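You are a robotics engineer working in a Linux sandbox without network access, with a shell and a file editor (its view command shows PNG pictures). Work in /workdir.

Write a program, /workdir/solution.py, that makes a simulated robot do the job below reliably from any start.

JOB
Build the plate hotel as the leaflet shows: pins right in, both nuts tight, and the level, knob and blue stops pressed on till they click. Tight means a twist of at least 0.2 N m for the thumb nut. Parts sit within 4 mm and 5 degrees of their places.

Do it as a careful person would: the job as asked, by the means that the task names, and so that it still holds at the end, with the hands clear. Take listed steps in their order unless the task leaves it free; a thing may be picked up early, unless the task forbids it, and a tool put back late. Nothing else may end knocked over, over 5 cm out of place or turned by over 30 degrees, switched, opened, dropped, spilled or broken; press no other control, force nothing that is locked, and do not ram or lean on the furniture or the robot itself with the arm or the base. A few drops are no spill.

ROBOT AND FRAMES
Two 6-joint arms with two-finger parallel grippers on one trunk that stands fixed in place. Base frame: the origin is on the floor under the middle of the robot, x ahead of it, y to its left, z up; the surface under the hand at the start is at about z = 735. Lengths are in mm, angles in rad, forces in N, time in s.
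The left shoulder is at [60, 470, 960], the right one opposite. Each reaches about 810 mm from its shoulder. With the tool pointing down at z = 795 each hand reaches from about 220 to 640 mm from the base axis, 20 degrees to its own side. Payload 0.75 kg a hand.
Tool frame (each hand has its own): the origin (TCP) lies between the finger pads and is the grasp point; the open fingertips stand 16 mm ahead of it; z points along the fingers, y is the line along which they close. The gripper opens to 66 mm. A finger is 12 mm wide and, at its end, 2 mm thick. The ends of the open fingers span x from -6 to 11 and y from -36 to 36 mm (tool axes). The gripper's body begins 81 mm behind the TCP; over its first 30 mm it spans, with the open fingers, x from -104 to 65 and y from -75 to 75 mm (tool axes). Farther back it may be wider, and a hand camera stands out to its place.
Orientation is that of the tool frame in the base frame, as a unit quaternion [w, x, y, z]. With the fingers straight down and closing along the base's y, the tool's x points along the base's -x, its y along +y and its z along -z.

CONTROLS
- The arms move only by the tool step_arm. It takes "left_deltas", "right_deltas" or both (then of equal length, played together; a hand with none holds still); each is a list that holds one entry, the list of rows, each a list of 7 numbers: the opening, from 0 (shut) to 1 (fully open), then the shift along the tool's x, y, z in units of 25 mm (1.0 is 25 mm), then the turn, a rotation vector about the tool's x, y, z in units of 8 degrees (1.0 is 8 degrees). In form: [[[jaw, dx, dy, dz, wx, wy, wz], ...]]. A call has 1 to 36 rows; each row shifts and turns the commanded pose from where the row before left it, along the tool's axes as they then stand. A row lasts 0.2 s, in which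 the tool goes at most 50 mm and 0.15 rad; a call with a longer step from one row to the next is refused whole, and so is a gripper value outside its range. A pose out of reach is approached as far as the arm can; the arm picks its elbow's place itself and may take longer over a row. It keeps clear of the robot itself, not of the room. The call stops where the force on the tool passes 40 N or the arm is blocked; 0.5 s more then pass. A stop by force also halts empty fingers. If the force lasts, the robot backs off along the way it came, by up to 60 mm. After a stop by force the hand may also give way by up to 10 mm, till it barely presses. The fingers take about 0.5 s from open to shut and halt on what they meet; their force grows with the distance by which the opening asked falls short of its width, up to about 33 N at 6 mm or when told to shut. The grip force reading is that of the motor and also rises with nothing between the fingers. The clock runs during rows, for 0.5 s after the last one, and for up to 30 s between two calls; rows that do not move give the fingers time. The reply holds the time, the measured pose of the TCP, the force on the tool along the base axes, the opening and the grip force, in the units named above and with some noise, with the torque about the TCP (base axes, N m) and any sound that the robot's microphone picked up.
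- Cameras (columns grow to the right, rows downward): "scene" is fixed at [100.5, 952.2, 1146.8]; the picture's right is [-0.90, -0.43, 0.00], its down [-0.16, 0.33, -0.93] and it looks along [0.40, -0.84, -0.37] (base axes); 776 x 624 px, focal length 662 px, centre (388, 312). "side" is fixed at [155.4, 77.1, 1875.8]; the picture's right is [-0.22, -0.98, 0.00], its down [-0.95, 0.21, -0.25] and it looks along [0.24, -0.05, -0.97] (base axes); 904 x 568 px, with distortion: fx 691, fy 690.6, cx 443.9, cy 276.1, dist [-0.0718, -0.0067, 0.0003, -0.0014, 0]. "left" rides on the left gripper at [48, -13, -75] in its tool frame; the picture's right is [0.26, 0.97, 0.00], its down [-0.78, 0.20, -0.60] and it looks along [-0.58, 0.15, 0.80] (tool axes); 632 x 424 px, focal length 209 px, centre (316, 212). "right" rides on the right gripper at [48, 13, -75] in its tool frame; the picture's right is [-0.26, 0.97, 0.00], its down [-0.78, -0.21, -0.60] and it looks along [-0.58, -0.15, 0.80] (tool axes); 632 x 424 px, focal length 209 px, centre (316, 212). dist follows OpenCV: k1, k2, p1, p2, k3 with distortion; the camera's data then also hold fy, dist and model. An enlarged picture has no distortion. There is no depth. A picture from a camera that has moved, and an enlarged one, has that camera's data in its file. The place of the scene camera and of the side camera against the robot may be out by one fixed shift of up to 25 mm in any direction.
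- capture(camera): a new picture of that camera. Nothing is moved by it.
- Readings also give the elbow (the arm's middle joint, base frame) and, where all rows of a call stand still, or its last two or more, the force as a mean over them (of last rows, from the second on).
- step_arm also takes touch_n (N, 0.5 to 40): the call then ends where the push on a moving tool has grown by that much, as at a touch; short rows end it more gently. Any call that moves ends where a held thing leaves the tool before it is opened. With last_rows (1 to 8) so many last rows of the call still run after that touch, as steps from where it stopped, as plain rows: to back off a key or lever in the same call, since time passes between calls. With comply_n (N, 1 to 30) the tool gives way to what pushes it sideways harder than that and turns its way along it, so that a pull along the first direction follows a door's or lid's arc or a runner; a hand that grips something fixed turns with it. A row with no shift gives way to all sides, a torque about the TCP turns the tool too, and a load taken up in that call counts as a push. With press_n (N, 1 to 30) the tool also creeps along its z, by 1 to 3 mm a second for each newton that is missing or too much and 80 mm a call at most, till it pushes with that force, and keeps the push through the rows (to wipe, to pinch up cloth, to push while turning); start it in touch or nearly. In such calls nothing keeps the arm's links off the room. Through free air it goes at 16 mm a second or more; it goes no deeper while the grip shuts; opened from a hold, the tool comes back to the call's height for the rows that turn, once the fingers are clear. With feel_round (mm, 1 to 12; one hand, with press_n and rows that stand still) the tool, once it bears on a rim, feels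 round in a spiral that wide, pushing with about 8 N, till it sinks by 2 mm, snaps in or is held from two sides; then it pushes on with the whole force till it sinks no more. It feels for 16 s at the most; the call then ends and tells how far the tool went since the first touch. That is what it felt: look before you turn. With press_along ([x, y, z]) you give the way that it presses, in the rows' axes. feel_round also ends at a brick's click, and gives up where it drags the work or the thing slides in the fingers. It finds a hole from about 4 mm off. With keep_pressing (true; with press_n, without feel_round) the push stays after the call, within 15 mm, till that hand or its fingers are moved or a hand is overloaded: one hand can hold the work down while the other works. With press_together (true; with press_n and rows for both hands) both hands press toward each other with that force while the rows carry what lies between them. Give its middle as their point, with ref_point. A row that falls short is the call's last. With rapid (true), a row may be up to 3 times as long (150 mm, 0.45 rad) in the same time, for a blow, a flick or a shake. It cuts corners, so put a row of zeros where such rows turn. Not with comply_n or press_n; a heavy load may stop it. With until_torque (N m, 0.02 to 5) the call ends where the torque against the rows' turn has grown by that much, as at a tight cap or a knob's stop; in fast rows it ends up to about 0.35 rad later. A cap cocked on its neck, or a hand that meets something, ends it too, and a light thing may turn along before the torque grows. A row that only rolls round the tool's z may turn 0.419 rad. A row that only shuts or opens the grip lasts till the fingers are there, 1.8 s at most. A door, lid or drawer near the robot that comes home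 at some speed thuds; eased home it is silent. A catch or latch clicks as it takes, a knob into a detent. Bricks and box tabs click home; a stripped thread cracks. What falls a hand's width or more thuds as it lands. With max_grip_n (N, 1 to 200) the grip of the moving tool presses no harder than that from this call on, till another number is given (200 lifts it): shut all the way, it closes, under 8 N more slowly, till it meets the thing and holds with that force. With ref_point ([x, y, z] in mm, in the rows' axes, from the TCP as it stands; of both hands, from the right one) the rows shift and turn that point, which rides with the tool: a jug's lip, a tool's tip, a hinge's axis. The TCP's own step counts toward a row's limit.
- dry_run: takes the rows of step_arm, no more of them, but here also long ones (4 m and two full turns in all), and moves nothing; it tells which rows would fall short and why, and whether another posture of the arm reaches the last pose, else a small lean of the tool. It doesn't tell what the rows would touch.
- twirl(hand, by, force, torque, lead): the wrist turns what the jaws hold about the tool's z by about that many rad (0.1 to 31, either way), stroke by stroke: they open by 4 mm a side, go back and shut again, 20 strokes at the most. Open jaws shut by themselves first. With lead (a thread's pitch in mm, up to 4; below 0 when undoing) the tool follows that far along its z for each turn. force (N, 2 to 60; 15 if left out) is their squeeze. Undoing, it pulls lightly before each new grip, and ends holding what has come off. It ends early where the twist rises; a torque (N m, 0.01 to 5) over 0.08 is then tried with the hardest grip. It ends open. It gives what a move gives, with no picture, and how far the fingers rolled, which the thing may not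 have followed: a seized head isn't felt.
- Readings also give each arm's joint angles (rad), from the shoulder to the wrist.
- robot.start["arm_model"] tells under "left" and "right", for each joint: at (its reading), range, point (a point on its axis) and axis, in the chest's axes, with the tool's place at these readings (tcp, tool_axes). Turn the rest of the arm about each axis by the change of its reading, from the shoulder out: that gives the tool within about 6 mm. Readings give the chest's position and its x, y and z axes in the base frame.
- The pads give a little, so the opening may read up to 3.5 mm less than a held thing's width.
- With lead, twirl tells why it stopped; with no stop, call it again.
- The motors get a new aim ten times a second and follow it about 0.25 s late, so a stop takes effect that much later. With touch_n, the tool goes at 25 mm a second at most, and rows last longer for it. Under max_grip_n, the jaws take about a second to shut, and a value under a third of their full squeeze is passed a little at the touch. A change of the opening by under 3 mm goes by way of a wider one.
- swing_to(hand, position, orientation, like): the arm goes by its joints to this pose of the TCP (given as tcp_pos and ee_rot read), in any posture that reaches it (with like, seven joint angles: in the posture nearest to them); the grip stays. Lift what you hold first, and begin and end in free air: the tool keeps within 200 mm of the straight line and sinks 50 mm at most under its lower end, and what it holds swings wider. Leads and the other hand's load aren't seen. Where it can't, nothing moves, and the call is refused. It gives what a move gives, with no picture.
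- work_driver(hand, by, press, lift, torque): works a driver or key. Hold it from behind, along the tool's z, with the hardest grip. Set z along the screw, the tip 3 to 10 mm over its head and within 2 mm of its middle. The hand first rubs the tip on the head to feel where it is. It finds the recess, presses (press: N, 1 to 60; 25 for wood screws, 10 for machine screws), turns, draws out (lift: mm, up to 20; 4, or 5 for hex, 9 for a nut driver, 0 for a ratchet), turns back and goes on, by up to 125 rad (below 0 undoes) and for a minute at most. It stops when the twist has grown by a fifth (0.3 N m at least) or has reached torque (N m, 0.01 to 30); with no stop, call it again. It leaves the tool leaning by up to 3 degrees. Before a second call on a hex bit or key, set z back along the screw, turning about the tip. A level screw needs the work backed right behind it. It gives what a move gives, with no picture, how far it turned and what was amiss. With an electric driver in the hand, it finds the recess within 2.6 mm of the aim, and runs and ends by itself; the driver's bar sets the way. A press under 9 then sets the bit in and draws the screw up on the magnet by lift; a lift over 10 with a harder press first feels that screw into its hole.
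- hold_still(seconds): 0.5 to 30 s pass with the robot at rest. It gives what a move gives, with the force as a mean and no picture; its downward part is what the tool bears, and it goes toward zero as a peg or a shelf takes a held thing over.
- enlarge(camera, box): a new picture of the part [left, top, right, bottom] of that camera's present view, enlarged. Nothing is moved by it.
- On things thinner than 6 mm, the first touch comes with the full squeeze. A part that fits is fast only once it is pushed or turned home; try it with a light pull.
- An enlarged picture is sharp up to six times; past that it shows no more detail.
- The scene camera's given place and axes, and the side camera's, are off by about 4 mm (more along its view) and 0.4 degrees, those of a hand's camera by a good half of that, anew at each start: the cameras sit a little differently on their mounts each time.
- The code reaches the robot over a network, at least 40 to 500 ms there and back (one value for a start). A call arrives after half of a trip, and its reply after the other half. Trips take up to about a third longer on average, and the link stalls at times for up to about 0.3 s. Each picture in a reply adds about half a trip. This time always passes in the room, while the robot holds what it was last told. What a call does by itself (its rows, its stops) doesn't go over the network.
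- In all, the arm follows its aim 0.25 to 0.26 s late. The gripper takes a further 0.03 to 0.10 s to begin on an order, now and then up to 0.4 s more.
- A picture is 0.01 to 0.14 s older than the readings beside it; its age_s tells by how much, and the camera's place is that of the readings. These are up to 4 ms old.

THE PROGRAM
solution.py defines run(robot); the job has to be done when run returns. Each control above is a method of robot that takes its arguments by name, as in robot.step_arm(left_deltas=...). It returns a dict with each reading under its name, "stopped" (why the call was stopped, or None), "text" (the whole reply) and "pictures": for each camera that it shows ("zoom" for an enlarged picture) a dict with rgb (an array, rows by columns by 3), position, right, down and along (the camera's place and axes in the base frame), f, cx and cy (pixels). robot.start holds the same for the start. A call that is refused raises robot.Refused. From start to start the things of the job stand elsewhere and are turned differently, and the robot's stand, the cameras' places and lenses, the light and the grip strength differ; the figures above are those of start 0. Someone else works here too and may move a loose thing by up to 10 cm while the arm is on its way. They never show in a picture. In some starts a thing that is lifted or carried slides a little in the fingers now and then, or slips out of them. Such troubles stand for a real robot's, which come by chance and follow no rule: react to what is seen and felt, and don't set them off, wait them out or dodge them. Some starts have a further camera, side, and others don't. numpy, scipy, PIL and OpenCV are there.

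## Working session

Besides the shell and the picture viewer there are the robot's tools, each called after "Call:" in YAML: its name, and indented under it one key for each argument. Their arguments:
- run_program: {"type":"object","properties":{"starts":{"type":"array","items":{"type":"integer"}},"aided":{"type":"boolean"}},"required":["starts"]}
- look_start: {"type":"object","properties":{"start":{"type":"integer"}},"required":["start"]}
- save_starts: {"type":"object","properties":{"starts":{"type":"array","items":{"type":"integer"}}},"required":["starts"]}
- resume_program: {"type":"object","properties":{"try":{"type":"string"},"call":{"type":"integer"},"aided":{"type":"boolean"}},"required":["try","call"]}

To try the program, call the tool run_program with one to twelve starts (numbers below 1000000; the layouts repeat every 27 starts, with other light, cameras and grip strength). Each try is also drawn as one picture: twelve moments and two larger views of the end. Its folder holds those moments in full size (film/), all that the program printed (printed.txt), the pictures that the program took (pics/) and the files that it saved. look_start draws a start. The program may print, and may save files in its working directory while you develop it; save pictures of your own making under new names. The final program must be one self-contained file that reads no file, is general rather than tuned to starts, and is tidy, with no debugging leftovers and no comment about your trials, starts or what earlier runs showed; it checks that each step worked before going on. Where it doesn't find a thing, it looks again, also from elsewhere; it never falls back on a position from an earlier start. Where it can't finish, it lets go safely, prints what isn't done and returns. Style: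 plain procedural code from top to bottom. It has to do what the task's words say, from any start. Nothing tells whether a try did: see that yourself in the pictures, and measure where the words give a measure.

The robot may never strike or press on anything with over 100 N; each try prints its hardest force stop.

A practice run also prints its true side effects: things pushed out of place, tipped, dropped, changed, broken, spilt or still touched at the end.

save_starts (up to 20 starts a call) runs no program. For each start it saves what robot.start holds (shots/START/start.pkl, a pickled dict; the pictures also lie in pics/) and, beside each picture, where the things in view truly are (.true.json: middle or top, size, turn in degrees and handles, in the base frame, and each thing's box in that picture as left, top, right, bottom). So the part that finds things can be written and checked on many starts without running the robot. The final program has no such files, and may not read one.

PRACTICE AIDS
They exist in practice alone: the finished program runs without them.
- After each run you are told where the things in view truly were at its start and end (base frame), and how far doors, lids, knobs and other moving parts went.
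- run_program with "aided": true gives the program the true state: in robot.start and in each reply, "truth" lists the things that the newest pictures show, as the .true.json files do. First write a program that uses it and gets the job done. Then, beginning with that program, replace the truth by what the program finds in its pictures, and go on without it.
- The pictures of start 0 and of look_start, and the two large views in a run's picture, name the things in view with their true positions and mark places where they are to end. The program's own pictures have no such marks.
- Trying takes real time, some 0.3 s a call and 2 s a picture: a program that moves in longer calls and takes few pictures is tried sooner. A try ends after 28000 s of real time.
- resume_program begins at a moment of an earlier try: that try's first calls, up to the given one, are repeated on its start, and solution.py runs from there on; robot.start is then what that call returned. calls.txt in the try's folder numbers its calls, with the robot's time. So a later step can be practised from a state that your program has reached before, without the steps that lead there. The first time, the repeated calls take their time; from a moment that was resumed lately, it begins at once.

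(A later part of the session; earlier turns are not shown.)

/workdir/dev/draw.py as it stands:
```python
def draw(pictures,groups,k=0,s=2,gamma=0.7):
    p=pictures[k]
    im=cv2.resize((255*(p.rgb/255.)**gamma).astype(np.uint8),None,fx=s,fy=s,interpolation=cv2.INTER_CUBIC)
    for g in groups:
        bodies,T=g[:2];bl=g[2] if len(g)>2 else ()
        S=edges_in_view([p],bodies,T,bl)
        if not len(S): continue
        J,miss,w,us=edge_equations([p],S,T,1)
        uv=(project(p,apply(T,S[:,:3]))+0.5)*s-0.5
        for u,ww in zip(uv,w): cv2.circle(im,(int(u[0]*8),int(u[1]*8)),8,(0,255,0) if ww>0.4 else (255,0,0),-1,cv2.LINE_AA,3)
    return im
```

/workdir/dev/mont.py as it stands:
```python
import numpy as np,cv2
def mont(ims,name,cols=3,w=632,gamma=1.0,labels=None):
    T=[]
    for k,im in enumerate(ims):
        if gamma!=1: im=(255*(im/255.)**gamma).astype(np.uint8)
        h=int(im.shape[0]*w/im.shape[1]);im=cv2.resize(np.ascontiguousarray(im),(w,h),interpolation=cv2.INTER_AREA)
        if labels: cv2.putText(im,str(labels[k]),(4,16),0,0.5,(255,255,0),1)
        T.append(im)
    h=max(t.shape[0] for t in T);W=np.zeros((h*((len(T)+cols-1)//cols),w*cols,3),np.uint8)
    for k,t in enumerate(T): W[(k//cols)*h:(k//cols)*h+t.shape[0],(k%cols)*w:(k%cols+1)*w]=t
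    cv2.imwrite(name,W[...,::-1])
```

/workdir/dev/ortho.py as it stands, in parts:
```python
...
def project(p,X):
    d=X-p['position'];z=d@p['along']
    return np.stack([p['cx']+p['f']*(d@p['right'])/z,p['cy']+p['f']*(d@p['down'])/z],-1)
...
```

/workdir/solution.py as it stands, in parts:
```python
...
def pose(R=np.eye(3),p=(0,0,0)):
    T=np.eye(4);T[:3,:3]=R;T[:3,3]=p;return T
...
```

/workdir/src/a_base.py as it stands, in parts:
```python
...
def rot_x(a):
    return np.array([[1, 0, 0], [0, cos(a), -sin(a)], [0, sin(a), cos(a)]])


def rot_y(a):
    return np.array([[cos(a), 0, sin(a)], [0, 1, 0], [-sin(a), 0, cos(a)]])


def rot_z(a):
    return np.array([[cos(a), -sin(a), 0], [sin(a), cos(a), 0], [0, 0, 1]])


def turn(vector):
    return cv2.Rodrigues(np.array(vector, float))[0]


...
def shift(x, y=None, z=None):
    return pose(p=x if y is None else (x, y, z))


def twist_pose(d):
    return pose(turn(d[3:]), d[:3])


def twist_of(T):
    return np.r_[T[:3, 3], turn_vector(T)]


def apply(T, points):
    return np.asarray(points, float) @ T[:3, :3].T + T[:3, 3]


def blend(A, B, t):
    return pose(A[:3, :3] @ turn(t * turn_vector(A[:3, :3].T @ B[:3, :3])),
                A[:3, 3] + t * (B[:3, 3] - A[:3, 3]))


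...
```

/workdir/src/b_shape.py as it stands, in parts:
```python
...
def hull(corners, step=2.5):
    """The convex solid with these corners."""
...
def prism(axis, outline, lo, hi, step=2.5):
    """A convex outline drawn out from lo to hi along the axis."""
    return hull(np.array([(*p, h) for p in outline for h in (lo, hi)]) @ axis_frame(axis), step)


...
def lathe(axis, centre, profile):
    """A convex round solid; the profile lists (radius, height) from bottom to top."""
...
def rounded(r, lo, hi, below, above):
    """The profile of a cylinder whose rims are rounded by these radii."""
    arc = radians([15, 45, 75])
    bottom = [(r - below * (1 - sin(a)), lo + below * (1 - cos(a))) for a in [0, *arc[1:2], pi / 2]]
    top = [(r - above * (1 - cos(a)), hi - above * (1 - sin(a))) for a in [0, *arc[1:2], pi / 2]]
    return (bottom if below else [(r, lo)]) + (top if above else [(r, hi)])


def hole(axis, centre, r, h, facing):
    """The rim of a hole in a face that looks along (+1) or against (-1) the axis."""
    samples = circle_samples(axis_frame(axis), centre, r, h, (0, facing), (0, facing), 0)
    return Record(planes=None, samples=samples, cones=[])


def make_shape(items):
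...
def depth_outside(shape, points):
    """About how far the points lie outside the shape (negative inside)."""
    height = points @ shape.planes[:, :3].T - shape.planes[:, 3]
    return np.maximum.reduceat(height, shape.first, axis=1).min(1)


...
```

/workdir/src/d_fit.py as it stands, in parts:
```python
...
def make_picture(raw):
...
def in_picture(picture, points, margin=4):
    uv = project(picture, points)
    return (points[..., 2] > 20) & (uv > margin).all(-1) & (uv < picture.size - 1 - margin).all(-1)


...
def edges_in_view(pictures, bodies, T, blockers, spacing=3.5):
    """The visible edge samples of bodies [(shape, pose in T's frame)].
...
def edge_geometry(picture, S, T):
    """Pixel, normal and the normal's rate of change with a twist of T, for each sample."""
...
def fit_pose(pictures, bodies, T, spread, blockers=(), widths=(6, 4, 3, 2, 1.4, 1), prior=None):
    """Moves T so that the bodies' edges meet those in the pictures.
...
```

```bash
cd /workdir && cat > src/c_parts.py <<'EOF'
# ---------------------------------------------------------------- the kit and the robot's body

TABLE = 735.0
BOTH = (-1, 1)
PAD = np.array([2.8, 0, 11.0])


def peg(centre, r, lo, hi, axis="z"):
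    return lathe(axis, centre, [(r, lo), (r, hi - 1.8), (r - 1, hi)])


def foot_solids():
    solids = [box(-165, 165, -100, 100, 0, 14, 4), lathe("z", (-135.3, -59.8), [(16.7, 14), (16.7, 20)]),
              hole("z", (-135.3, -59.8), 13.4, 20, 1)]
    end_wall = (31.3, 14), (31.3, 54), (27.2, 54), (25.5, 51), (25.5, 14)
    long_wall = (14, 14), (14, 54), (9.3, 54), (7.6, 51), (7.6, 14)
    for x, s in itertools.product((-60, 60), BOTH):
        solids += [prism("y", [(x + s * a, z) for a, z in end_wall], 61.8, 89.8),
                   prism("x", [(75.8 + s * a, z) for a, z in long_wall], x - 25.5, x + 25.5),
                   hole("y", (x, 34), 3.5, 75.8 + s * 14, s)]
    for s in BOTH:
        solids.append(box(138 + s * 18, 138 + s * 15.4, -74.8, -44.8, 14, 30))
        solids += [box(138 + s * 15.4, 138 + s * 2.9, -59.8 + t * 15, -59.8 + t * 12.4, 14, 30) for t in BOTH]
    return solids


def upright_solids():
    solids = [box(-25, 25, -6.9, 6.9, 0, 75.7), box(-9, 9, -6.9, 6.9, 115.8, 146.2),
              box(-9, 9, -6.9, 6.9, 172.3, 185.2), peg((0, 0), 2.9, 185.2, 208)]
    for s in BOTH:
        solids += [box(s * 9, s * 25, -6.9, 6.9, 75.7, 185.2), hole("y", (0, 20), 3.4, s * 6.9, s)]
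    for top in (71.7, 142):
        solids.append(box(-19.7, 19.7, -16.4, -13.6, top - 20.3, top))
        solids += [box(s * 16.7, s * 19.7, -13.6, -6.9, top - 20.3, top) for s in BOTH]
    return solids


def nest_solids():
    solids = [box(-15, 15, -85.5, 85.5, 21.8, 29.8), box(-24, 24, -85.5, -81.7, 0, 21.8),
              box(-15, 15, 80.3, 85.5, 0, 21.8), peg((0, -74.6), 2.9, 29.8, 40)]
    for s, (outer, inner) in itertools.product(BOTH, ((-63.2, -44), (73.6, 54.4))):
        solids += [box(s * 15, s * 47, outer, inner, 24.7, 29.4), box(s * 44.6, s * 47, outer, inner, 29.4, 37.1),
                   box(s * 28, s * 44.6, outer, outer - 2.4 * np.sign(outer), 29.4, 37.1)]
    return solids


def bar_solids():
    return [box(-85, 85, -13, 13, 0, 10), peg((0, 0), 4, 10, 22)] + [hole("z", (x, 0), 4, 10, 1) for x in (-60, 60)]


def pin_solids():
    a = np.arange(6) * pi / 3
    return [prism("y", np.c_[cos(a), sin(a)] * 9.2, -30, 0, 1.5), peg((0, 0), 2.9, 0, 29, "y")]


def post_solids():
    return ([box(-15, 15, -12, 12, 0, 40, 1.5)] + [box(-26.3, 26.3, s * 3.8, s * 6.2, 40, 58, 1.5) for s in BOTH]
            + [box(s * 25, s * 26.3, -3.8, 3.8, 40, 58, 1.5) for s in BOTH])


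def finger_solids(s):
    """One finger, in the tool frame, with the gripper shut."""
    def section(z, back, front, outer):
        return [(x, s * y, z) for x in (back, front) for y in (0.095 * (16 - z), outer)]
    knee = section(-39.5, -21.2, 19.2, 25.5)
    return [hull(section(15.7, -1.7, 7.8, 2.0) + knee, 1.0),
            hull(knee + section(-47, -25, 26.5, 27) + section(-53, -26, 26, 27) + section(-59, -21.5, 21.4, 27), 3.0),
            box(-18.9, 18.9, s * 7.7, s * 26.1, -78, -59, 1.0)]


def hand_solids():
    bracket = (-116, -106), (-104, -84), (-60, -100), (-36, -108), (-36, -130), (-72, -132)
    return [box(-31, 31, -76, 76, -95, -74), box(-36, 25, -25, 25, -135, -95), box(30, 68, -27, 27, -90, -64),
            prism("y", bracket, -26, 26), lathe("z", (0, 0), [(40, -235), (40, -130)])]


def make_kind(solids, rest=np.eye(4), symmetry=1, axis=EZ, grips=(), tilts=(0, 60)):
    """rest is the pose on the table; a grip is (point, closing line, width); tilts bound the tool's lean."""
    return Record(shape=make_shape(solids), rest=rest, grips=grips, tilts=radians(tilts),
                  turns=[pose(turn(axis * 2 * pi * k / symmetry)) for k in range(symmetry)])


def round_kind(solids, height, width):
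    return make_kind(solids, symmetry=24, grips=[((0, 0, height), EY, width)], tilts=(0, 55))


FINGERS = {s: make_shape(finger_solids(s)) for s in BOTH}
HAND = make_shape(hand_solids())
LIMB = make_shape([lathe("z", (0, 0), [(44, -30), (44, 310)])])
KINDS = {
    "foot": make_kind(foot_solids()),
    "upright": make_kind(upright_solids(), pose(rot_x(-pi / 2), (0, 0, 6.9)),
                         grips=[((0, -2, 100), EX, 50)], tilts=(45, 100)),
    "pin": make_kind(pin_solids(), shift(0, 0, 8), 6, EY, [((0, -18, 1), EX, 18.4)], (0, 50)),
    "bar": make_kind(bar_solids(), symmetry=2, grips=[((x, 0, 8), EY, 26) for x in (-22, 22)]),
    "nut": round_kind([lathe("z", (0, 0), [(7.8, 0), (7.8, 6.8)]), hole("z", (0, 0), 3.1, 18, 1),
                       lathe("z", (0, 0), [(13, 6.8), (13, 17), (12, 18)])], 13, 26),
    "knob": round_kind([lathe("z", (0, 0), [(10.6, 0), (10.6, 14)]),
                        lathe("z", (0, 0), rounded(15.6, 14, 27.5, 1, 2.5))], 21, 31.2),
    "nest": make_kind(nest_solids(), grips=[((0, y, 26), EX, 30) for y in (30, 10)]),
    "stop": round_kind([lathe("z", (0, 0), rounded(8.9, 0, 18, 1, 1.7))], 11.5, 17.8),
    "post": make_kind(post_solids(), symmetry=2, grips=[((0, 0, 34), EY, 24)]),
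    "level": round_kind([lathe("z", (0, 0), rounded(12.6, 0, 18, 1, 1)), hole("z", (0, 0), 4.6, 18, 1)], 15, 25.2),
    "holder": make_kind([box(-30, 30, -14.2, 14.2, 0, 5.4, 1.5), box(-26.8, 26.8, -6.3, 6.3, 5.4, 17.5, 1.5)]),
    "target": make_kind([box(-23, 23, -2, 2, 0, 60, 1.5)], grips=[((0, 0, 46), EY, 4)]),
    "leaflet": make_kind([box(-210, 210, 0, 3, 0, 300, 5)], pose(rot_x(radians(-28)))),
    "stand": make_kind([box(-300, 170, -690, 690, TABLE - 60, TABLE + 100, 1e3)]
                       + [lathe("z", (60, s * 470), [(95, TABLE + 100), (95, TABLE + 260)]) for s in BOTH]),
}
EOF
cat > src/e_track.py <<'EOF'
# ---------------------------------------------------------------- where everything is
# Arms, cameras and things are nodes of a tree; each has a pose in its parent. One Kalman
# filter holds the errors of all these poses, six for a node. An arm's are its joint offsets.

room = Record()


def adjoint(T):
    A = np.kron(np.eye(2), T[:3, :3])
    A[:3, 3:] = np.cross(T[:3, 3], T[:3, :3].T).T
    return A


def spread_at(frame, spread):
    """The covariance of a twist whose deviations are given in another frame of the same body."""
    A = adjoint(frame) * spread
    return A @ A.T


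def add_node(parent, local, spread, **more):
    count = len(room.cov)
    node = Record(parent=parent, local=local, slot=slice(count, count + 6), basis=np.eye(6), offsets=None)
    vars(node).update(more)
    room.cov = np.pad(room.cov, (0, 6))
    room.cov[node.slot, node.slot] = np.diag(np.square(spread))
    room.nodes.append(node)
    return node


def place(node):
    return node.local if node.parent is None else place(node.parent) @ node.local


def rates(node):
    """How the node's twist, in its own frame, depends on the filter's errors."""
    if node is None:
        return np.zeros((6, len(room.cov)))
    J = adjoint(inv(node.local)) @ rates(node.parent)
    J[:, node.slot] += node.basis
    return J


def relative(node, base):
    """The node's pose as seen from base, and the rates of that pose."""
    Z = place(node) if base is None else inv(place(base)) @ place(node)
    return Z, rates(node) - adjoint(inv(Z)) @ rates(base)


def correct(H, S, change, cov):
    """Takes in that the quantity with rates H and covariance S changed and now has this covariance."""
    gain = room.cov @ H.T @ inv(S)
    errors = gain @ change
    room.cov = room.cov - gain @ (S - cov) @ gain.T
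    room.cov = (room.cov + room.cov.T) / 2
    for node in room.nodes:
        if node.offsets is None:
            node.local = node.local @ twist_pose(errors[node.slot])
        else:
            node.offsets = node.offsets + errors[node.slot]
            node.local = tool_pose(node, node.q + node.offsets)


def measure(node, base, Z, noise):
    """Takes in that the node stands at Z in base, give or take the covariance noise."""
    believed, H = relative(node, base)
    S = H @ room.cov @ H.T + noise
    correct(H, S, twist_of(inv(believed) @ Z), np.zeros((6, 6)))


def loosen(node, noise, kept=1.0):
    """Lets the node's own pose stray by the covariance noise; kept is the share that it remembers."""
    room.cov[node.slot] *= kept
    room.cov[:, node.slot] *= kept
    room.cov[node.slot, node.slot] += noise


def hand_over(node, parent):
    """From now on the node rides with this parent."""
    local, H = relative(node, parent)
    A = np.eye(len(room.cov))
    A[node.slot] = H
    room.cov = A @ room.cov @ A.T
    node.parent, node.local = parent, local


def add_thing(kind, parent, local, spread=(0,) * 6):
    thing = add_node(parent, local, spread, kind=kind, built=False)
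    room.things.append(thing)
    return thing


def shape_of(thing):
    return KINDS[thing.kind].shape


def middle_of(shape):
    return (shape.lo + shape.hi) / 2


def centre_of(thing):
    return apply(place(thing), middle_of(shape_of(thing)))


def upright_frame(thing):
    """The frame at the thing's middle that has the room's axes, in the thing's own frame."""
    return pose(place(thing)[:3, :3].T, middle_of(shape_of(thing)))


def things_of(kind, built=False):
    return [t for t in room.things if t.kind == kind and t.built == built]


def rides_on(thing, node):
    return thing is not None and (thing is node or rides_on(thing.parent, node))
EOF
cat > src/f_arm.py <<'EOF'
# ---------------------------------------------------------------- the arms
# q holds the six joint angles as the motors read them. The soft joints trail their command
# by a sag and by the friction band, so the command runs that much ahead of the path.

UPPER_ARM, FOREARM, WRIST, BEND, OPEN = 305.85, 300.0, 199.75, 0.19596, 66.0
LOWEST = np.array([-2.9, -1.7, 0.5, -2.9, 0.22, -2.9])
HIGHEST = np.array([2.9, 1.17, 2.9, 2.9, 2.1, 2.9])
SAG = np.array([0, -15.5, -7, 0, 0, 0]) / 1e3
BAND = np.array([2.0, 10, 5.5, 3.2, 2.3, 3.6]) / 1e3
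STIFFNESS = np.array([72, 240, 210, 30, 130, 9]) * 1e3
WANDER = np.array([1.0, 1.0, 1.0, 2.5, 2.0, 2.5]) / 1e3


def link_poses(arm, q):
    s = arm.side
    upper = pose(rot_z(s * q[0]) @ rot_y(q[1] + BEND), (60, -470 * s, 960))
    fore = upper @ pose(rot_y(q[2] - BEND), (0, 0, UPPER_ARM))
    wrist = fore @ pose(rot_z(s * q[3]) @ rot_y(q[4]) @ rot_z(s * q[5]), (0, 0, FOREARM))
    return upper, fore, wrist @ shift(0, 0, WRIST)


def tool_pose(arm, q):
    return link_poses(arm, q)[2]


def jacobian(arm, q):
    """The tool's twist, in its own frame, for a turn of each joint."""
    upper, fore, tool = [inv(tool_pose(arm, q)) @ T for T in link_poses(arm, q)]
    s = arm.side
    axes = np.array([s * upper[:3, :3] @ rot_y(-q[1] - BEND) @ EZ, upper[:3, 1], fore[:3, 1], s * fore[:3, 2],
                     rot_z(-s * q[5]) @ EY, s * EZ])
    points = np.array([upper[:3, 3], upper[:3, 3], fore[:3, 3]] + [-WRIST * EZ] * 3)
    return np.c_[np.cross(points, axes), axes].T


def joints_for(arm, T):
    """The motor angles that truly bring the tool to T, or None."""
    s, T = arm.side, inv(place(arm.parent)) @ T @ inv(arm.tool.local)
    wrist = T[:3, 3] - WRIST * T[:3, 2] - (60, -470 * s, 960)
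    fold = (wrist @ wrist - UPPER_ARM ** 2 - FOREARM ** 2) / (2 * UPPER_ARM * FOREARM)
    if abs(fold) > 1:
        return None
    heading, elbow = np.arctan2(wrist[1], wrist[0]), np.arccos(fold)
    pitch = np.arctan2(norm(wrist[:2]), wrist[2]) - np.arctan2(FOREARM * sin(elbow), UPPER_ARM + FOREARM * fold)
    M = (rot_z(heading) @ rot_y(pitch + elbow)).T @ T[:3, :3]
    q = np.array([s * heading, pitch - BEND, elbow + BEND, s * np.arctan2(M[1, 2], M[0, 2]),
                  np.arccos(np.clip(M[2, 2], -1, 1)), s * np.arctan2(M[2, 1], -M[2, 0])]) - arm.offsets
    return q if (q > LOWEST).all() and (q < HIGHEST).all() else None


def true_pose(arm, q):
    return place(arm.parent) @ tool_pose(arm, q + arm.offsets) @ arm.tool.local


def set_joints(arm, q):
    """Takes in new motor angles. What the offsets do not explain fades as the arm moves."""
    step = twist_of(inv(tool_pose(arm, arm.q)) @ tool_pose(arm, q))
    kept = np.exp(-norm(step[:3]) / 200 - norm(step[3:]) / 0.8)
    arm.q, arm.basis, arm.local = q, jacobian(arm, q + arm.offsets), tool_pose(arm, q + arm.offsets)
    arm.tool.local = blend(np.eye(4), arm.tool.local, kept)
    noise = (arm.basis * WANDER ** 2) @ arm.basis.T + np.diag([0.2] * 3 + [0] * 3)
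    loosen(arm.tool, (1 - kept ** 2) * noise, kept)


def read_joints(arm, reply):
    """The joint readings, refined by the finer reading of the tool's position."""
    q = np.delete(reply[arm.name + "_joint angles"], 2)
    miss = apply(inv(tool_pose(arm, q)), reply[arm.name + "_tcp_pos"])
    J = jacobian(arm, q)[:3]
    return q + J.T @ np.linalg.solve(J @ J.T + 100 * np.eye(3), miss)


def take_reply(reply):
    for arm in room.arms:
        if arm.name + "_tcp_pos" in reply:
            set_joints(arm, read_joints(arm, reply))
            arm.width = float(reply[arm.name + "_grip_width"])
    room.clicks += "click" in reply["text"].lower()
    return reply


def add_arm(name, stand, start):
    base = add_node(stand, np.eye(4), [1.5, 1.5, 1.5, 0.002, 0.002, 0.002])
    arm = add_node(base, np.eye(4), [0.015, 0.02, 0.025, 0.05, 0.06, 0.06], name=name, offsets=np.zeros(6),
                   side=-1 if name == "left" else 1, width=OPEN, jaw=OPEN, band=BAND.copy())
    arm.q = read_joints(arm, start)
    arm.aim = arm.q + SAG
    arm.tool = add_node(arm, np.eye(4), [0.8, 0.8, 0.5, 0.003, 0.003, 0.003])
    arm.mount = inv(tool_pose(arm, arm.q)) @ make_picture(start["pictures"][name]).pose
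    arm.camera = add_node(arm.tool, arm.mount, [2.5, 2.5, 2.5, 0.005, 0.005, 0.005])
    set_joints(arm, arm.q)
    return arm


def steps_between(arm, a, b, length, angle):
    """Joint angles from a (left out) to b, in steps that move the tool no more than that."""
    count = 1
    while True:
        path = [a + (b - a) * k / count for k in range(count + 1)]
        poses = [tool_pose(arm, q) for q in path]
        moves = np.array([twist_of(inv(A) @ B) for A, B in zip(poses, poses[1:])])
        excess = max(norm(moves[:, :3], axis=1).max() / length, norm(moves[:, 3:], axis=1).max() / angle)
        if excess <= 1:
            return path[1:]
        count = int(count * excess) + 1


def command(arm, aims, **options):
    """Plays these commanded joint angles. Returns False if the robot stopped the move."""
    aims = [q for a, b in zip([arm.aim] + aims, aims) for q in steps_between(arm, a, b, 48, 0.147)]
    for first in range(0, len(aims), 36):
        rows = []
        for q in aims[first:first + 36]:
            step = twist_of(inv(tool_pose(arm, arm.aim)) @ tool_pose(arm, q))
            rows.append([float(v) for v in (arm.jaw / OPEN, *step[:3] / 25, *step[3:] / radians(8))])
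            arm.aim = q
        if take_reply(room.robot.step_arm(**{arm.name + "_deltas": [rows]}, **options))["stopped"]:
            arm.aim = arm.q + SAG
            return False
    return True


def leads_along(arm, path, lead):
    """The commands that take the joints along the path, and the lead that they end with."""
    aims, last = [], arm.q
    for q in path:
        moving = np.abs(q - last) > 4e-4
        lead = np.where(moving, SAG + arm.band * np.sign(q - last), lead)
        last = np.where(moving, q, last)
        aims.append(last + lead)
    return aims, lead


def follow(arm, path, **options):
    """Moves through free air along the path of joint angles."""
    aims, lead = leads_along(arm, path, arm.aim - arm.q)
    done = command(arm, aims + aims[-1:], **options)
    if done:
        arm.aim = arm.q + lead
    return done


def set_jaw(arm, width, rows=1):
    arm.jaw = float(np.clip(width, 0, OPEN))
    command(arm, [arm.aim] * rows)
EOF
cat > src/g_plan.py <<'EOF'
# ---------------------------------------------------------------- keeping clear
# A body is a pair of a shape and its pose in the room.

def skin_of(shape):
    """Points along the shape's edges, thinned out for distance checks."""
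    if not hasattr(shape, "skin"):
        points = np.vstack(shape.corners + [shape.all_samples[:, :3]])
        cell = np.clip(norm(shape.hi - shape.lo) / 40, 3, 12)
        shape.skin = points[np.unique(points // cell, axis=0, return_index=True)[1]]
    return shape.skin


def gather(bodies):
    """Prepares bodies for many distance checks."""
    poses = np.array([T for _, T in bodies]).reshape(-1, 4, 4)
    return Record(bodies=bodies, back=inv(poses), lo=np.array([s.lo for s, _ in bodies]).reshape(-1, 3),
                  hi=np.array([s.hi for s, _ in bodies]).reshape(-1, 3))


def reach_into(shape, points, limit):
    points = points[((points > shape.lo - limit) & (points < shape.hi + limit)).all(1)]
    return min(limit, depth_outside(shape, points).min()) if len(points) else limit


def gap(bodies, obstacles, limit):
    """The least distance of the bodies from the gathered obstacles, if that is under limit."""
    for shape, T in bodies:
        M = obstacles.back @ T
        middle = M[:, :3, :3] @ middle_of(shape) + M[:, :3, 3]
        half = np.abs(M[:, :3, :3]) @ (shape.hi - shape.lo) / 2 + limit
        for i in np.flatnonzero(((middle + half > obstacles.lo) & (middle - half < obstacles.hi)).all(1)):
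            other = obstacles.bodies[i][0]
            limit = reach_into(other, apply(M[i], skin_of(shape)), limit)
            limit = reach_into(shape, apply(inv(M[i]), skin_of(other)), limit)
            if limit <= 0:
                return limit
    return limit


def height_of(bodies):
    return min((skin_of(shape) @ T[2, :3]).min() + T[2, 3] for shape, T in bodies) - TABLE


def finger_bodies(T, width):
    return [(FINGERS[s], T @ shift(0, s * width / 2, 0)) for s in BOTH]


def arm_bodies(arm, q, width):
    """The fingers, the hand and the two limbs."""
    base = place(arm.parent)
    upper, fore, tool = link_poses(arm, q + arm.offsets)
    T = base @ tool @ arm.tool.local
    return finger_bodies(T, width) + [(HAND, T), (LIMB, base @ fore), (LIMB, base @ upper)]


def other_arm(arm):
    return room.arms[arm is room.arms[0]]


def load_of(arm):
    return [t for t in room.things if rides_on(t, arm.tool)]


def surroundings(arm, without=()):
    """The bodies that this arm has to keep clear of."""
    other = other_arm(arm)
    return ([(shape_of(t), place(t)) for t in room.things
             if not any(rides_on(t, node) for node in (arm.tool, *without))]
            + arm_bodies(other, other.q, other.width))


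def moving_bodies(arm, q, width):
    T = true_pose(arm, q) @ inv(place(arm.tool))
    return arm_bodies(arm, q, width)[:4] + [(shape_of(t), T @ place(t)) for t in load_of(arm)]


def clearance(arm, q, width, obstacles, limit):
    bodies = moving_bodies(arm, q, width)
    return gap(bodies, obstacles, min(limit, height_of(bodies)))


def way_is_clear(arm, stops, obstacles, margin):
    """Whether the way through these joint angles keeps the margin, which narrows toward its ends."""
    width = max(arm.jaw, arm.width)
    path = [q for a, b in zip(stops, stops[1:]) for q in steps_between(arm, a, b, 14, 0.09)]
    spare = [clearance(arm, q, width, obstacles, margin) for q in (stops[0], stops[-1])]
    for k in sorted(range(len(path)), key=lambda k: k * 0.618034 % 1):
        needed = min(margin, spare[0] - 1 + 1.5 * k, spare[1] - 1 + 1.5 * (len(path) - 1 - k))
        if clearance(arm, path[k], width, obstacles, margin) < needed:
            return False
    return True


def raised(arm, q, amounts):
    """q with the shoulder raised and the elbow folded by these angles."""
    return np.clip(q + [0, -amounts[0] - amounts[1] / 2, amounts[1], 0, 0, 0], LOWEST, HIGHEST)


def find_way(arm, goal):
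    """Joint angles to pass through on the way to goal, or None."""
    obstacles, chance = gather(surroundings(arm)), np.random.RandomState(0)
    lifts = [(0, 0), (0.12, 0), (0.25, 0), (0.2, 0.4), (0.4, 0.2), (0.55, 0.5)]
    ways = sorted(itertools.product(lifts, lifts), key=np.sum)
    ways += list(chance.uniform((-0.1, -0.4), (0.7, 1.0), (60, 2, 2)))
    for margin, (first, last) in itertools.product((24, 12), ways):
        stops = [arm.q, raised(arm, arm.q, first), raised(arm, goal, last), goal]
        if way_is_clear(arm, stops, obstacles, margin):
            return stops
    return None


def eased(arm, stops):
    """A path through the stops that starts and ends slowly."""
    fine = np.array([stops[0]] + [q for a, b in zip(stops, stops[1:]) for q in steps_between(arm, a, b, 6, 0.02)])
    moves = np.array([twist_of(inv(tool_pose(arm, a)) @ tool_pose(arm, b)) for a, b in zip(fine, fine[1:])])
    cost = np.r_[0, np.cumsum(np.maximum(norm(moves[:, :3], axis=1) / 40, norm(moves[:, 3:], axis=1) / 0.135) + 1e-9)]
    count = int(cost[-1] + 2.5)
    pace = np.minimum(np.minimum(np.arange(count) + 1, count - np.arange(count) - 0.4), 2.5)
    return list(np.array([np.interp(np.cumsum(pace) / pace.sum() * cost[-1], cost, j) for j in fine.T]).T)


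def travel(arm, goal):
    stops = find_way(arm, goal)
    return stops is not None and follow(arm, eased(arm, stops))


def line_to(arm, T, step=8, start=None):
    """Joint angles that take the tool straight to T, or None."""
    start = place(arm.tool) if start is None else start
    move = twist_of(inv(start) @ T)
    count = int(max(norm(move[:3]) / step, norm(move[3:]) / 0.1)) + 1
    path = [joints_for(arm, blend(start, T, (k + 1) / count)) for k in range(count)]
    if any(q is None for q in path) or np.abs(np.diff([path[0]] + path, axis=0)).max() > 0.8:
        return None
    return path


def glide(arm, T, step=8):
    path = line_to(arm, T, step)
    return path is not None and follow(arm, path)


def park(arm):
    goal = np.array([-0.25, -0.6, 1.9, 0, 1.3, 0])
    if np.abs(arm.q - goal)[:3].max() > 0.1:
        travel(arm, np.r_[goal[:5], arm.q[5]])


def awkwardness(q):
    """A cost for postures near the arm's limits or a straight wrist."""
    near = np.minimum(q - LOWEST, HIGHEST - q)
    return np.square(np.maximum(1 - near / [0.3, 0.2, 0.35, 0.3, 0.35, 0.3], 0)).sum() + 0.1 * abs(q[3])
EOF
cat > dev/build.py <<'EOF'
import sys,glob
def source(): return '\n\n\n'.join(open(f).read().strip('\n') for f in sorted(glob.glob('/workdir/src/*.py')))+'\n'
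if __name__=='__main__':
    s=source()
    for f in sys.argv[1:]: s+='\n\n'+open(f).read()
    open('/workdir/solution.py','w').write(s);compile(s,'solution.py','exec');print(len(s.split('\n')),'lines')
EOF
cat > dev/load.py <<'EOF'
import sys,glob,pickle,time,json,os
sys.path.insert(0,'/workdir/dev')
for _f in sorted(glob.glob('/workdir/src/*.py')): exec(compile(open(_f).read(),_f,'exec'))
exec(open('/workdir/dev/draw.py').read())
from mont import mont
np.set_printoptions(precision=2,suppress=True,linewidth=200)
EOF
python - <<'EOF'
exec(open('dev/load.py').read())
st=pickle.load(open('shots/3/start.pkl','rb'))
room.cov=np.zeros((0,0));room.nodes=[];room.things=[]
stand=add_thing('stand',None,np.eye(4),[0.1,0.1,12,0.002,0.002,0.001])
room.arms=[add_arm(n,stand,st) for n in('left','right')]
for a in room.arms:
    print(a.q,place(a.tool)[:3,3],st[a.name+'_tcp_pos'],joints_for(a,place(a.tool))-a.q);print(a.mount)
    J=np.array([twist_of(inv(tool_pose(a,a.q))@tool_pose(a,a.q+1e-5*e))/1e-5 for e in np.eye(6)]).T
    print(np.abs(J-jacobian(a,a.q)).max())
    t=time.time();w=find_way(a,np.array([-0.25, -0.6, 1.9, 0, 1.3, 0]));print(time.time()-t,len(eased(a,w)),true_pose(a,w[-1]))
print({k:(len(v.shape.samples),len(skin_of(v.shape)),len(v.shape.planes)) for k,v in KINDS.items()},len(skin_of(HAND)),len(skin_of(FINGERS[1])),len(skin_of(LIMB)))
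EOF
```

```text
[ 0.9   0.24  1.42 -0.    1.49  0.89] [ 325.7  137.5 1008.5] [325.7, 137.5, 1008.5] [ 0.  0.  0.  0. -0.  0.]
[[  0.26  -0.78  -0.58  47.66]
 [  0.97   0.2    0.15 -12.64]
 [  0.    -0.6    0.8  -74.61]
 [  0.     0.     0.     1.  ]]
0.001658727814458416
0.015505790710449219 13 [[  -0.83   -0.25    0.5   323.35]
 [  -0.21    0.97    0.13  537.24]
 [  -0.52    0.     -0.86 1150.31]
 [   0.      0.      0.      1.  ]]
[ 0.71  0.13  1.43 -0.    1.59  0.71] [ 359.4 -211.9 1053.8] [359.4, -211.9, 1053.8] [-0. -0.  0.  0. -0. -0.]
[[ -0.26  -0.77  -0.58  47.39]
 [  0.97  -0.21  -0.15  12.57]
 [  0.    -0.6    0.8  -74.91]
 [  0.     0.     0.     1.  ]]
0.0015002143235278709
0.010930776596069336 11 [[  -0.83    0.25    0.5   323.35]
 [   0.21    0.97   -0.13 -537.24]
 [  -0.52    0.     -0.86 1150.31]
 [   0.      0.      0.      1.  ]]
{'foot': (1970, 489, 108), 'upright': (940, 432, 76), 'pin': (216, 106, 18), 'bar': (392, 204, 16), 'nut': (234, 152, 20), 'knob': (453, 220, 20), 'nest': (1013, 460, 100), 'stop': (208, 62, 10), 'post': (664, 304, 30), 'level': (321, 120, 10), 'holder': (452, 216, 12), 'target': (288, 140, 6), 'leaflet': (576, 120, 6), 'stand': (1592, 236, 26)} 412 329 72
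```

```bash
cd /workdir && cat > src/h_look.py <<'EOF'
# ---------------------------------------------------------------- looking

def shoot(arm, part=None):
    """A picture from the hand's camera, or an enlarged part of it."""
    if part is None:
        picture = make_picture(room.robot.capture(camera=arm.name)["pictures"][arm.name])
    else:
        picture = make_picture(room.robot.enlarge(camera=arm.name, box=[int(v) for v in part])["pictures"]["zoom"])
    miss = twist_of(inv(tool_pose(arm, arm.q)) @ picture.pose @ inv(arm.mount))
    J = jacobian(arm, arm.q) * np.array([1, 1, 1, 600, 600, 600])[:, None]
    set_joints(arm, arm.q + J.T @ np.linalg.solve(J @ J.T + 100 * np.eye(6), miss * [1, 1, 1, 600, 600, 600]))
    return picture


def frame_round(arm, points, margin):
    """The part of the camera's view that holds these points and a margin in mm."""
    X = apply(inv(place(arm.camera)), points)
    X = X[in_picture(arm.lens, X, -60)]
    if not len(X):
        return None
    uv, slack = project(arm.lens, X), margin * arm.lens.f / X[:, 2:]
    lo, hi = np.maximum((uv - slack).min(0), 0), np.minimum((uv + slack).max(0), arm.lens.size)
    half = arm.lens.size * np.clip(((hi - lo) / arm.lens.size).max(), 0.2, 1) / 2
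    middle = np.clip((lo + hi) / 2, half, arm.lens.size - half)
    return None if half[0] > 0.42 * arm.lens.size[0] else [*(middle - half), *(middle + half)]


def blockers_for(arm, thing, camera, q=None):
    """What may hide the thing from the arm's camera, as seen from there."""
    other, back = other_arm(arm), inv(camera)
    tool = camera @ inv(arm.camera.local)
    carried = tool @ inv(place(arm.tool))
    found = [(shape, back @ T, 0.8) for shape, T in finger_bodies(tool, arm.width)]
    found += [(shape, back @ T, 8) for shape, T in arm_bodies(other, other.q, other.width)]
    return found + [(shape_of(t), back @ (carried if rides_on(t, arm.tool) else np.eye(4)) @ place(t), 0.3)
                    for t in room.things if t is not thing and t.kind != "unseen"]


def fit_from_coarse(pictures, bodies, Z, S, blockers):
    """Fits in ever sharper pictures, starting as wide as the covariance S asks for."""
    fit = Record(pose=Z, cov=S, match=0.0, count=0, score=0.0)
    sharpness = sorted({round(p.f, -1) for p in pictures})
    for f in sharpness:
        usable = [p for p in pictures if round(p.f, -1) <= f]
        edges = edges_in_view(usable, bodies, fit.pose, (), 12)
        if len(edges):
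            J = edge_geometry(max(usable, key=lambda p: p.f), edges, fit.pose)[2]
            doubt = np.sqrt(np.percentile(((J @ fit.cov) * J).sum(1), 80))
            widths = np.geomspace(np.clip(1.5 * doubt, 2.5, 14), 1, 4 if doubt < 3 else 6)
            fit = fit_pose(usable, bodies, fit.pose, S, blockers, widths, Z)
    return fit


def fit_noise(shape, Z, f):
    """What one fit can be off by, however many edges agree: most along the line of sight."""
    size, middle = norm(shape.hi - shape.lo), middle_of(shape)
    sight = Z[:3, :3].T @ apply(Z, middle)
    blur = 0.08 + 0.25 * norm(sight) / f
    noise = np.diag([blur ** 2] * 3 + [(2 * blur / size) ** 2] * 3)
    noise[:3, :3] += np.outer(sight, sight) * (1.5 * blur / size) ** 2
    return adjoint(shift(middle)) @ noise @ adjoint(shift(middle)).T


def observe(arm, pictures, thing, least=0.5):
    """Fits the thing to the pictures and, if it is there, takes that in. None if it is out of sight."""
    shape = shape_of(thing)
    Z, H = relative(thing, arm.camera)
    S = H @ room.cov @ H.T + fit_noise(shape, Z, max(p.f for p in pictures))
    fit = fit_from_coarse(pictures, [(shape, np.eye(4))], Z, S, blockers_for(arm, thing, place(arm.camera)))
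    change = twist_of(inv(Z) @ fit.pose)
    if fit.count < 12:
        return None
    if fit.match < least or change @ inv(S) @ change > 40:
        return False
    correct(H, S, change, fit.cov)
    return True


def calibrate_camera(arm, picture):
    """Finds how the camera sits on the hand, from the fingers in its picture."""
    Z, H = relative(arm.tool, arm.camera)
    S = H @ room.cov @ H.T + np.diag(np.square([0.15, 0.15, 0.2, 0.001, 0.001, 0.001]))
    fit = fit_pose([picture], finger_bodies(np.eye(4), arm.width), Z, S, (), (10, 8, 6, 4, 3, 2, 1.4, 1.4))
    if fit.match > 0.5:
        correct(H, S, twist_of(inv(Z) @ fit.pose), fit.cov)
    arm.lens = Record(f=picture.f, centre=picture.centre, size=picture.size)


def views_of(arm, point, distance, leans=(0, 15, 30, 45)):
    """Joint angles that put the point into the clear half of the picture, the handiest first."""
    ray = pose(rot_x(0.45), (0, 0, 0)) @ shift(0, 0, distance)
    hold = inv(arm.camera.local @ ray)
    found = []
    for lean, heading, roll in itertools.product(radians(leans), range(12), range(12)):
        if lean > 0 or heading == 0:
            q = joints_for(arm, pose(rot_z(heading * pi / 6) @ rot_y(pi - lean) @ rot_z(roll * pi / 6), point) @ hold)
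            if q is not None:
                found.append((awkwardness(q) + 2 * lean + 0.15 * np.abs(q - arm.q).sum(), q))
    return [q for _, q in sorted(found, key=lambda item: item[0])]


def go_and_view(arm, point, distance, leans=(0, 15, 30, 45), skip=0):
    """Brings the camera to where it sees the point. Returns whether that was possible."""
    obstacles = gather(surroundings(arm))
    for q in views_of(arm, point, distance, leans):
        if clearance(arm, q, max(arm.jaw, arm.width), obstacles, 30) >= 30:
            skip -= 1
            if skip < 0 and travel(arm, q):
                return True
    return False
EOF
python - <<'EOF'
import re
p='src/c_parts.py';s=open(p).read()
s=s.replace('''    "stand": make_kind(''','''    "unseen": make_kind([box(170, 900, -800, 800, TABLE, TABLE + 90, 1e3),
                         prism("y", [(620, TABLE), (750, TABLE + 320), (950, TABLE + 320), (950, TABLE)], -800, 800, 1e3)]),
    "stand": make_kind(''')
open(p,'w').write(s)
EOF
cat > src/z_run.py <<'EOF'
def set_up(robot):
    vars(room).update(robot=robot, cov=np.zeros((0, 0)), nodes=[], things=[], clicks=0)
    stand = add_thing("stand", None, np.eye(4), [0.1, 0.1, 12, 0.002, 0.002, 0.001])
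    room.arms = [add_arm(name, stand, robot.start) for name in ("left", "right")]
    for arm in room.arms:
        calibrate_camera(arm, make_picture(robot.start["pictures"][arm.name]))
EOF
cat > dev/x_survey.py <<'EOF'
import pickle
def run(robot):
    set_up(robot)
    add_thing("unseen",None,np.eye(4))
    out=[]
    for arm in room.arms[::-1]:
        arm.jaw=0;park(arm)
    for arm in room.arms:
        for x,y in((440,60),(330,330),(620,350)):
            ok=go_and_view(arm,(x,-arm.side*y,TABLE),380)
            pics=[shoot(arm)]+[shoot(arm,b) for b in([0,0,316,212],[316,0,632,212])]
            print(arm.name,ok,arm.q.round(2),place(arm.camera)[:3,3].round())
            for p in pics: del p.tone
            out.append((arm.name,[a.q for a in room.arms],[a.width for a in room.arms],pics))
        park(arm)
    pickle.dump((robot.start,out),open('survey.pkl','wb'))
EOF
python dev/build.py dev/x_survey.py
```

```text
1020 lines
```

Call:
run_program:
  starts: [3,7,20]

```text
start 3: the program ran to its end; ended at 33 s after 28 calls; force stops 0; side effects: none; picture: runs/012_start3/film.png
truly, at the start (base frame, mm): hotel foot middle [455.0, -30.0, 762.0], turned -90.0 degrees; slotted upright middle [485.0, 281.0, 747.0], turned 6.0 degrees; locking pin middle [278.0, 101.0, 743.0], turned -68.0 degrees; plate nest middle [334.0, 262.0, 755.0], turned -82.0 degrees; plate nest middle [365.0, 478.0, 755.0], turned 88.0 degrees; slotted upright middle [478.0, -333.0, 747.0], turned 178.0 degrees; locking pin middle [270.0, -159.0, 743.0], turned -100.0 degrees; plate nest middle [324.0, -268.0, 755.0], turned -100.0 degrees; plate nest middle [344.0, -476.0, 755.0], turned -36.0 degrees; tie bar middle [272.0, -45.0, 746.0], turned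 -109.0 degrees; target post middle [743.0, -216.0, 764.0], turned -5.0 degrees; camera target middle [568.0, -467.0, 771.0], turned -13.0 degrees; thumb nut middle [621.0, 176.0, 744.0], turned -64.0 degrees; plate stop middle [574.0, 201.0, 744.0], turned -4.0 degrees; plate stop middle [565.0, 267.0, 744.0], turned -21.0 degrees; thumb nut middle [590.0, -247.0, 744.0], turned 53.0 degrees
truly, at the end (base frame, mm): hotel foot middle [455.0, -30.0, 762.0], turned -90.0 degrees; slotted upright middle [485.0, 281.0, 747.0], turned 6.0 degrees; locking pin middle [278.0, 101.0, 743.0], turned -68.0 degrees; plate nest middle [334.0, 262.0, 755.0], turned -82.0 degrees; plate nest middle [365.0, 478.0, 755.0], turned 88.0 degrees; slotted upright middle [478.0, -333.0, 747.0], turned 178.0 degrees; locking pin middle [270.0, -159.0, 743.0], turned -100.0 degrees; plate nest middle [324.0, -268.0, 755.0], turned -100.0 degrees; plate nest middle [344.0, -476.0, 755.0], turned -36.0 degrees; tie bar middle [272.0, -45.0, 746.0], turned -109.0 degrees; target post middle [743.0, -216.0, 764.0], turned -5.0 degrees; camera target middle [568.0, -467.0, 771.0], turned -13.0 degrees; thumb nut middle [621.0, 176.0, 744.0], turned -64.0 degrees; plate stop middle [574.0, 201.0, 744.0], turned -4.0 degrees; plate stop middle [565.0, 267.0, 744.0], turned -21.0 degrees; thumb nut middle [590.0, -247.0, 744.0], turned 53.0 degrees
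left True [0.71 0.58 0.85 0.15 1.6  2.04] [ 444.   62. 1108.]
left True [ 0.32 -0.38  2.06  0.13  1.31  2.13] [ 327.  330. 1118.]
left True [0.16 0.55 0.9  0.07 1.52 2.53] [ 621.  351. 1108.]
right True [0.72 0.59 0.81 0.15 1.61 2.05] [ 445.  -62. 1112.]
right True [ 0.32 -0.37  2.04  0.13  1.32  2.13] [ 330. -331. 1118.]
right True [0.17 0.57 0.85 0.06 1.54 2.53] [ 623. -349. 1109.]

start 7: the program ran to its end; ended at 36 s after 28 calls; force stops 0; side effects: none; picture: runs/012_start7/film.png
truly, at the start (base frame, mm): hotel foot middle [455.0, -30.0, 762.0], turned -90.0 degrees; slotted upright middle [485.0, 279.0, 747.0], turned 0.0 degrees; locking pin middle [304.0, 123.0, 743.0], turned -96.0 degrees; plate nest middle [331.0, 223.0, 755.0], turned -92.0 degrees; plate nest middle [346.0, 397.0, 755.0], turned 125.0 degrees; slotted upright middle [483.0, -332.0, 747.0], turned -178.0 degrees; locking pin middle [269.0, -152.0, 743.0], turned -80.0 degrees; plate nest middle [337.0, -279.0, 755.0], turned -83.0 degrees; plate nest middle [333.0, -422.0, 755.0], turned -88.0 degrees; tie bar middle [264.0, -23.0, 746.0], turned -87.0 degrees; target post middle [323.0, -544.0, 764.0], turned 31.0 degrees; camera target middle [479.0, -499.0, 771.0], turned 32.0 degrees; thumb nut middle [572.0, 182.0, 744.0], turned 62.0 degrees; plate stop middle [614.0, 134.0, 744.0], turned -172.0 degrees; plate stop middle [569.0, 227.0, 744.0], turned 112.0 degrees; thumb nut middle [607.0, -150.0, 744.0], turned -173.0 degrees
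truly, at the end (base frame, mm): hotel foot middle [455.0, -30.0, 762.0], turned -90.0 degrees; slotted upright middle [485.0, 279.0, 747.0], turned 0.0 degrees; locking pin middle [304.0, 123.0, 743.0], turned -96.0 degrees; plate nest middle [331.0, 223.0, 755.0], turned -92.0 degrees; plate nest middle [346.0, 397.0, 755.0], turned 125.0 degrees; slotted upright middle [483.0, -332.0, 747.0], turned -178.0 degrees; locking pin middle [269.0, -152.0, 743.0], turned -80.0 degrees; plate nest middle [337.0, -279.0, 755.0], turned -83.0 degrees; plate nest middle [333.0, -422.0, 755.0], turned -88.0 degrees; tie bar middle [264.0, -23.0, 746.0], turned -87.0 degrees; target post middle [323.0, -544.0, 764.0], turned 31.0 degrees; camera target middle [479.0, -499.0, 771.0], turned 32.0 degrees; thumb nut middle [572.0, 182.0, 744.0], turned 62.0 degrees; plate stop middle [614.0, 134.0, 744.0], turned -172.0 degrees; plate stop middle [569.0, 227.0, 744.0], turned 112.0 degrees; thumb nut middle [607.0, -150.0, 744.0], turned -173.0 degrees
left True [0.71 0.57 0.87 0.16 1.58 2.04] [ 443.   62. 1108.]
left True [ 0.31 -0.39  2.07  0.13  1.31  2.13] [ 326.  331. 1117.]
left True [0.16 0.55 0.89 0.07 1.52 2.53] [ 623.  350. 1110.]
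right True [0.71 0.58 0.83 0.16 1.6  2.04] [ 444.  -63. 1116.]
right True [ 0.32 -0.37  2.06  0.13  1.3   2.13] [ 328. -329. 1116.]
right True [0.17 0.56 0.9  0.07 1.51 2.53] [ 622. -348. 1108.]

start 20: the program ran to its end; ended at 35 s after 28 calls; force stops 0; side effects: none; picture: runs/012_start20/film.png
truly, at the start (base frame, mm): hotel foot middle [525.0, -15.0, 762.0], turned 92.0 degrees; slotted upright middle [482.0, 276.0, 747.0], turned -2.0 degrees; locking pin middle [349.0, 94.0, 743.0], turned -106.0 degrees; plate nest middle [346.0, 241.0, 755.0], turned -87.0 degrees; plate nest middle [341.0, 405.0, 755.0], turned 140.0 degrees; slotted upright middle [487.0, -327.0, 747.0], turned -180.0 degrees; locking pin middle [283.0, -176.0, 743.0], turned -84.0 degrees; plate nest middle [322.0, -259.0, 755.0], turned -89.0 degrees; plate nest middle [343.0, -404.0, 755.0], turned -108.0 degrees; tie bar middle [314.0, -66.0, 746.0], turned -58.0 degrees; target post middle [511.0, -529.0, 764.0], turned -48.0 degrees; camera target middle [647.0, -500.0, 771.0], turned -9.0 degrees; thumb nut middle [568.0, 206.0, 744.0], turned -85.0 degrees; plate stop middle [663.0, 90.0, 744.0], turned 130.0 degrees; plate stop middle [591.0, 268.0, 744.0], turned 166.0 degrees; thumb nut middle [713.0, -163.0, 744.0], turned -34.0 degrees
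truly, at the end (base frame, mm): hotel foot middle [525.0, -15.0, 762.0], turned 92.0 degrees; slotted upright middle [482.0, 276.0, 747.0], turned -2.0 degrees; locking pin middle [349.0, 94.0, 743.0], turned -106.0 degrees; plate nest middle [346.0, 241.0, 755.0], turned -87.0 degrees; plate nest middle [341.0, 405.0, 755.0], turned 140.0 degrees; slotted upright middle [487.0, -327.0, 747.0], turned -180.0 degrees; locking pin middle [283.0, -176.0, 743.0], turned -84.0 degrees; plate nest middle [322.0, -259.0, 755.0], turned -89.0 degrees; plate nest middle [343.0, -404.0, 755.0], turned -108.0 degrees; tie bar middle [314.0, -66.0, 746.0], turned -58.0 degrees; target post middle [511.0, -529.0, 764.0], turned -48.0 degrees; camera target middle [647.0, -500.0, 771.0], turned -9.0 degrees; thumb nut middle [568.0, 206.0, 744.0], turned -85.0 degrees; plate stop middle [663.0, 90.0, 744.0], turned 130.0 degrees; plate stop middle [591.0, 268.0, 744.0], turned 166.0 degrees; thumb nut middle [713.0, -163.0, 744.0], turned -34.0 degrees
left True [0.72 0.59 0.83 0.15 1.61 2.05] [ 443.   62. 1108.]
left True [ 0.31 -0.38  2.05  0.14  1.31  2.12] [ 328.  333. 1119.]
left True [0.17 0.57 0.86 0.06 1.55 2.53] [ 622.  349. 1107.]
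right True [0.72 0.59 0.83 0.15 1.61 2.05] [ 443.  -60. 1109.]
right True [ 0.33 -0.37  2.04  0.13  1.32  2.14] [ 328. -330. 1119.]
right True [0.17 0.56 0.88 0.06 1.54 2.53] [ 620. -349. 1108.]
```

```bash
cd /workdir && mkdir -p data && for s in 3 7 20; do cp runs/012_start$s/survey.pkl data/survey$s.pkl; done; python - <<'EOF'
exec(open('dev/load.py').read())
st,out=pickle.load(open('data/survey7.pkl','rb'))
mont([p.rgb for o in out for p in o[3]],'v/a.png',cols=3,w=560)
EOF
```

```text
(no output)
```

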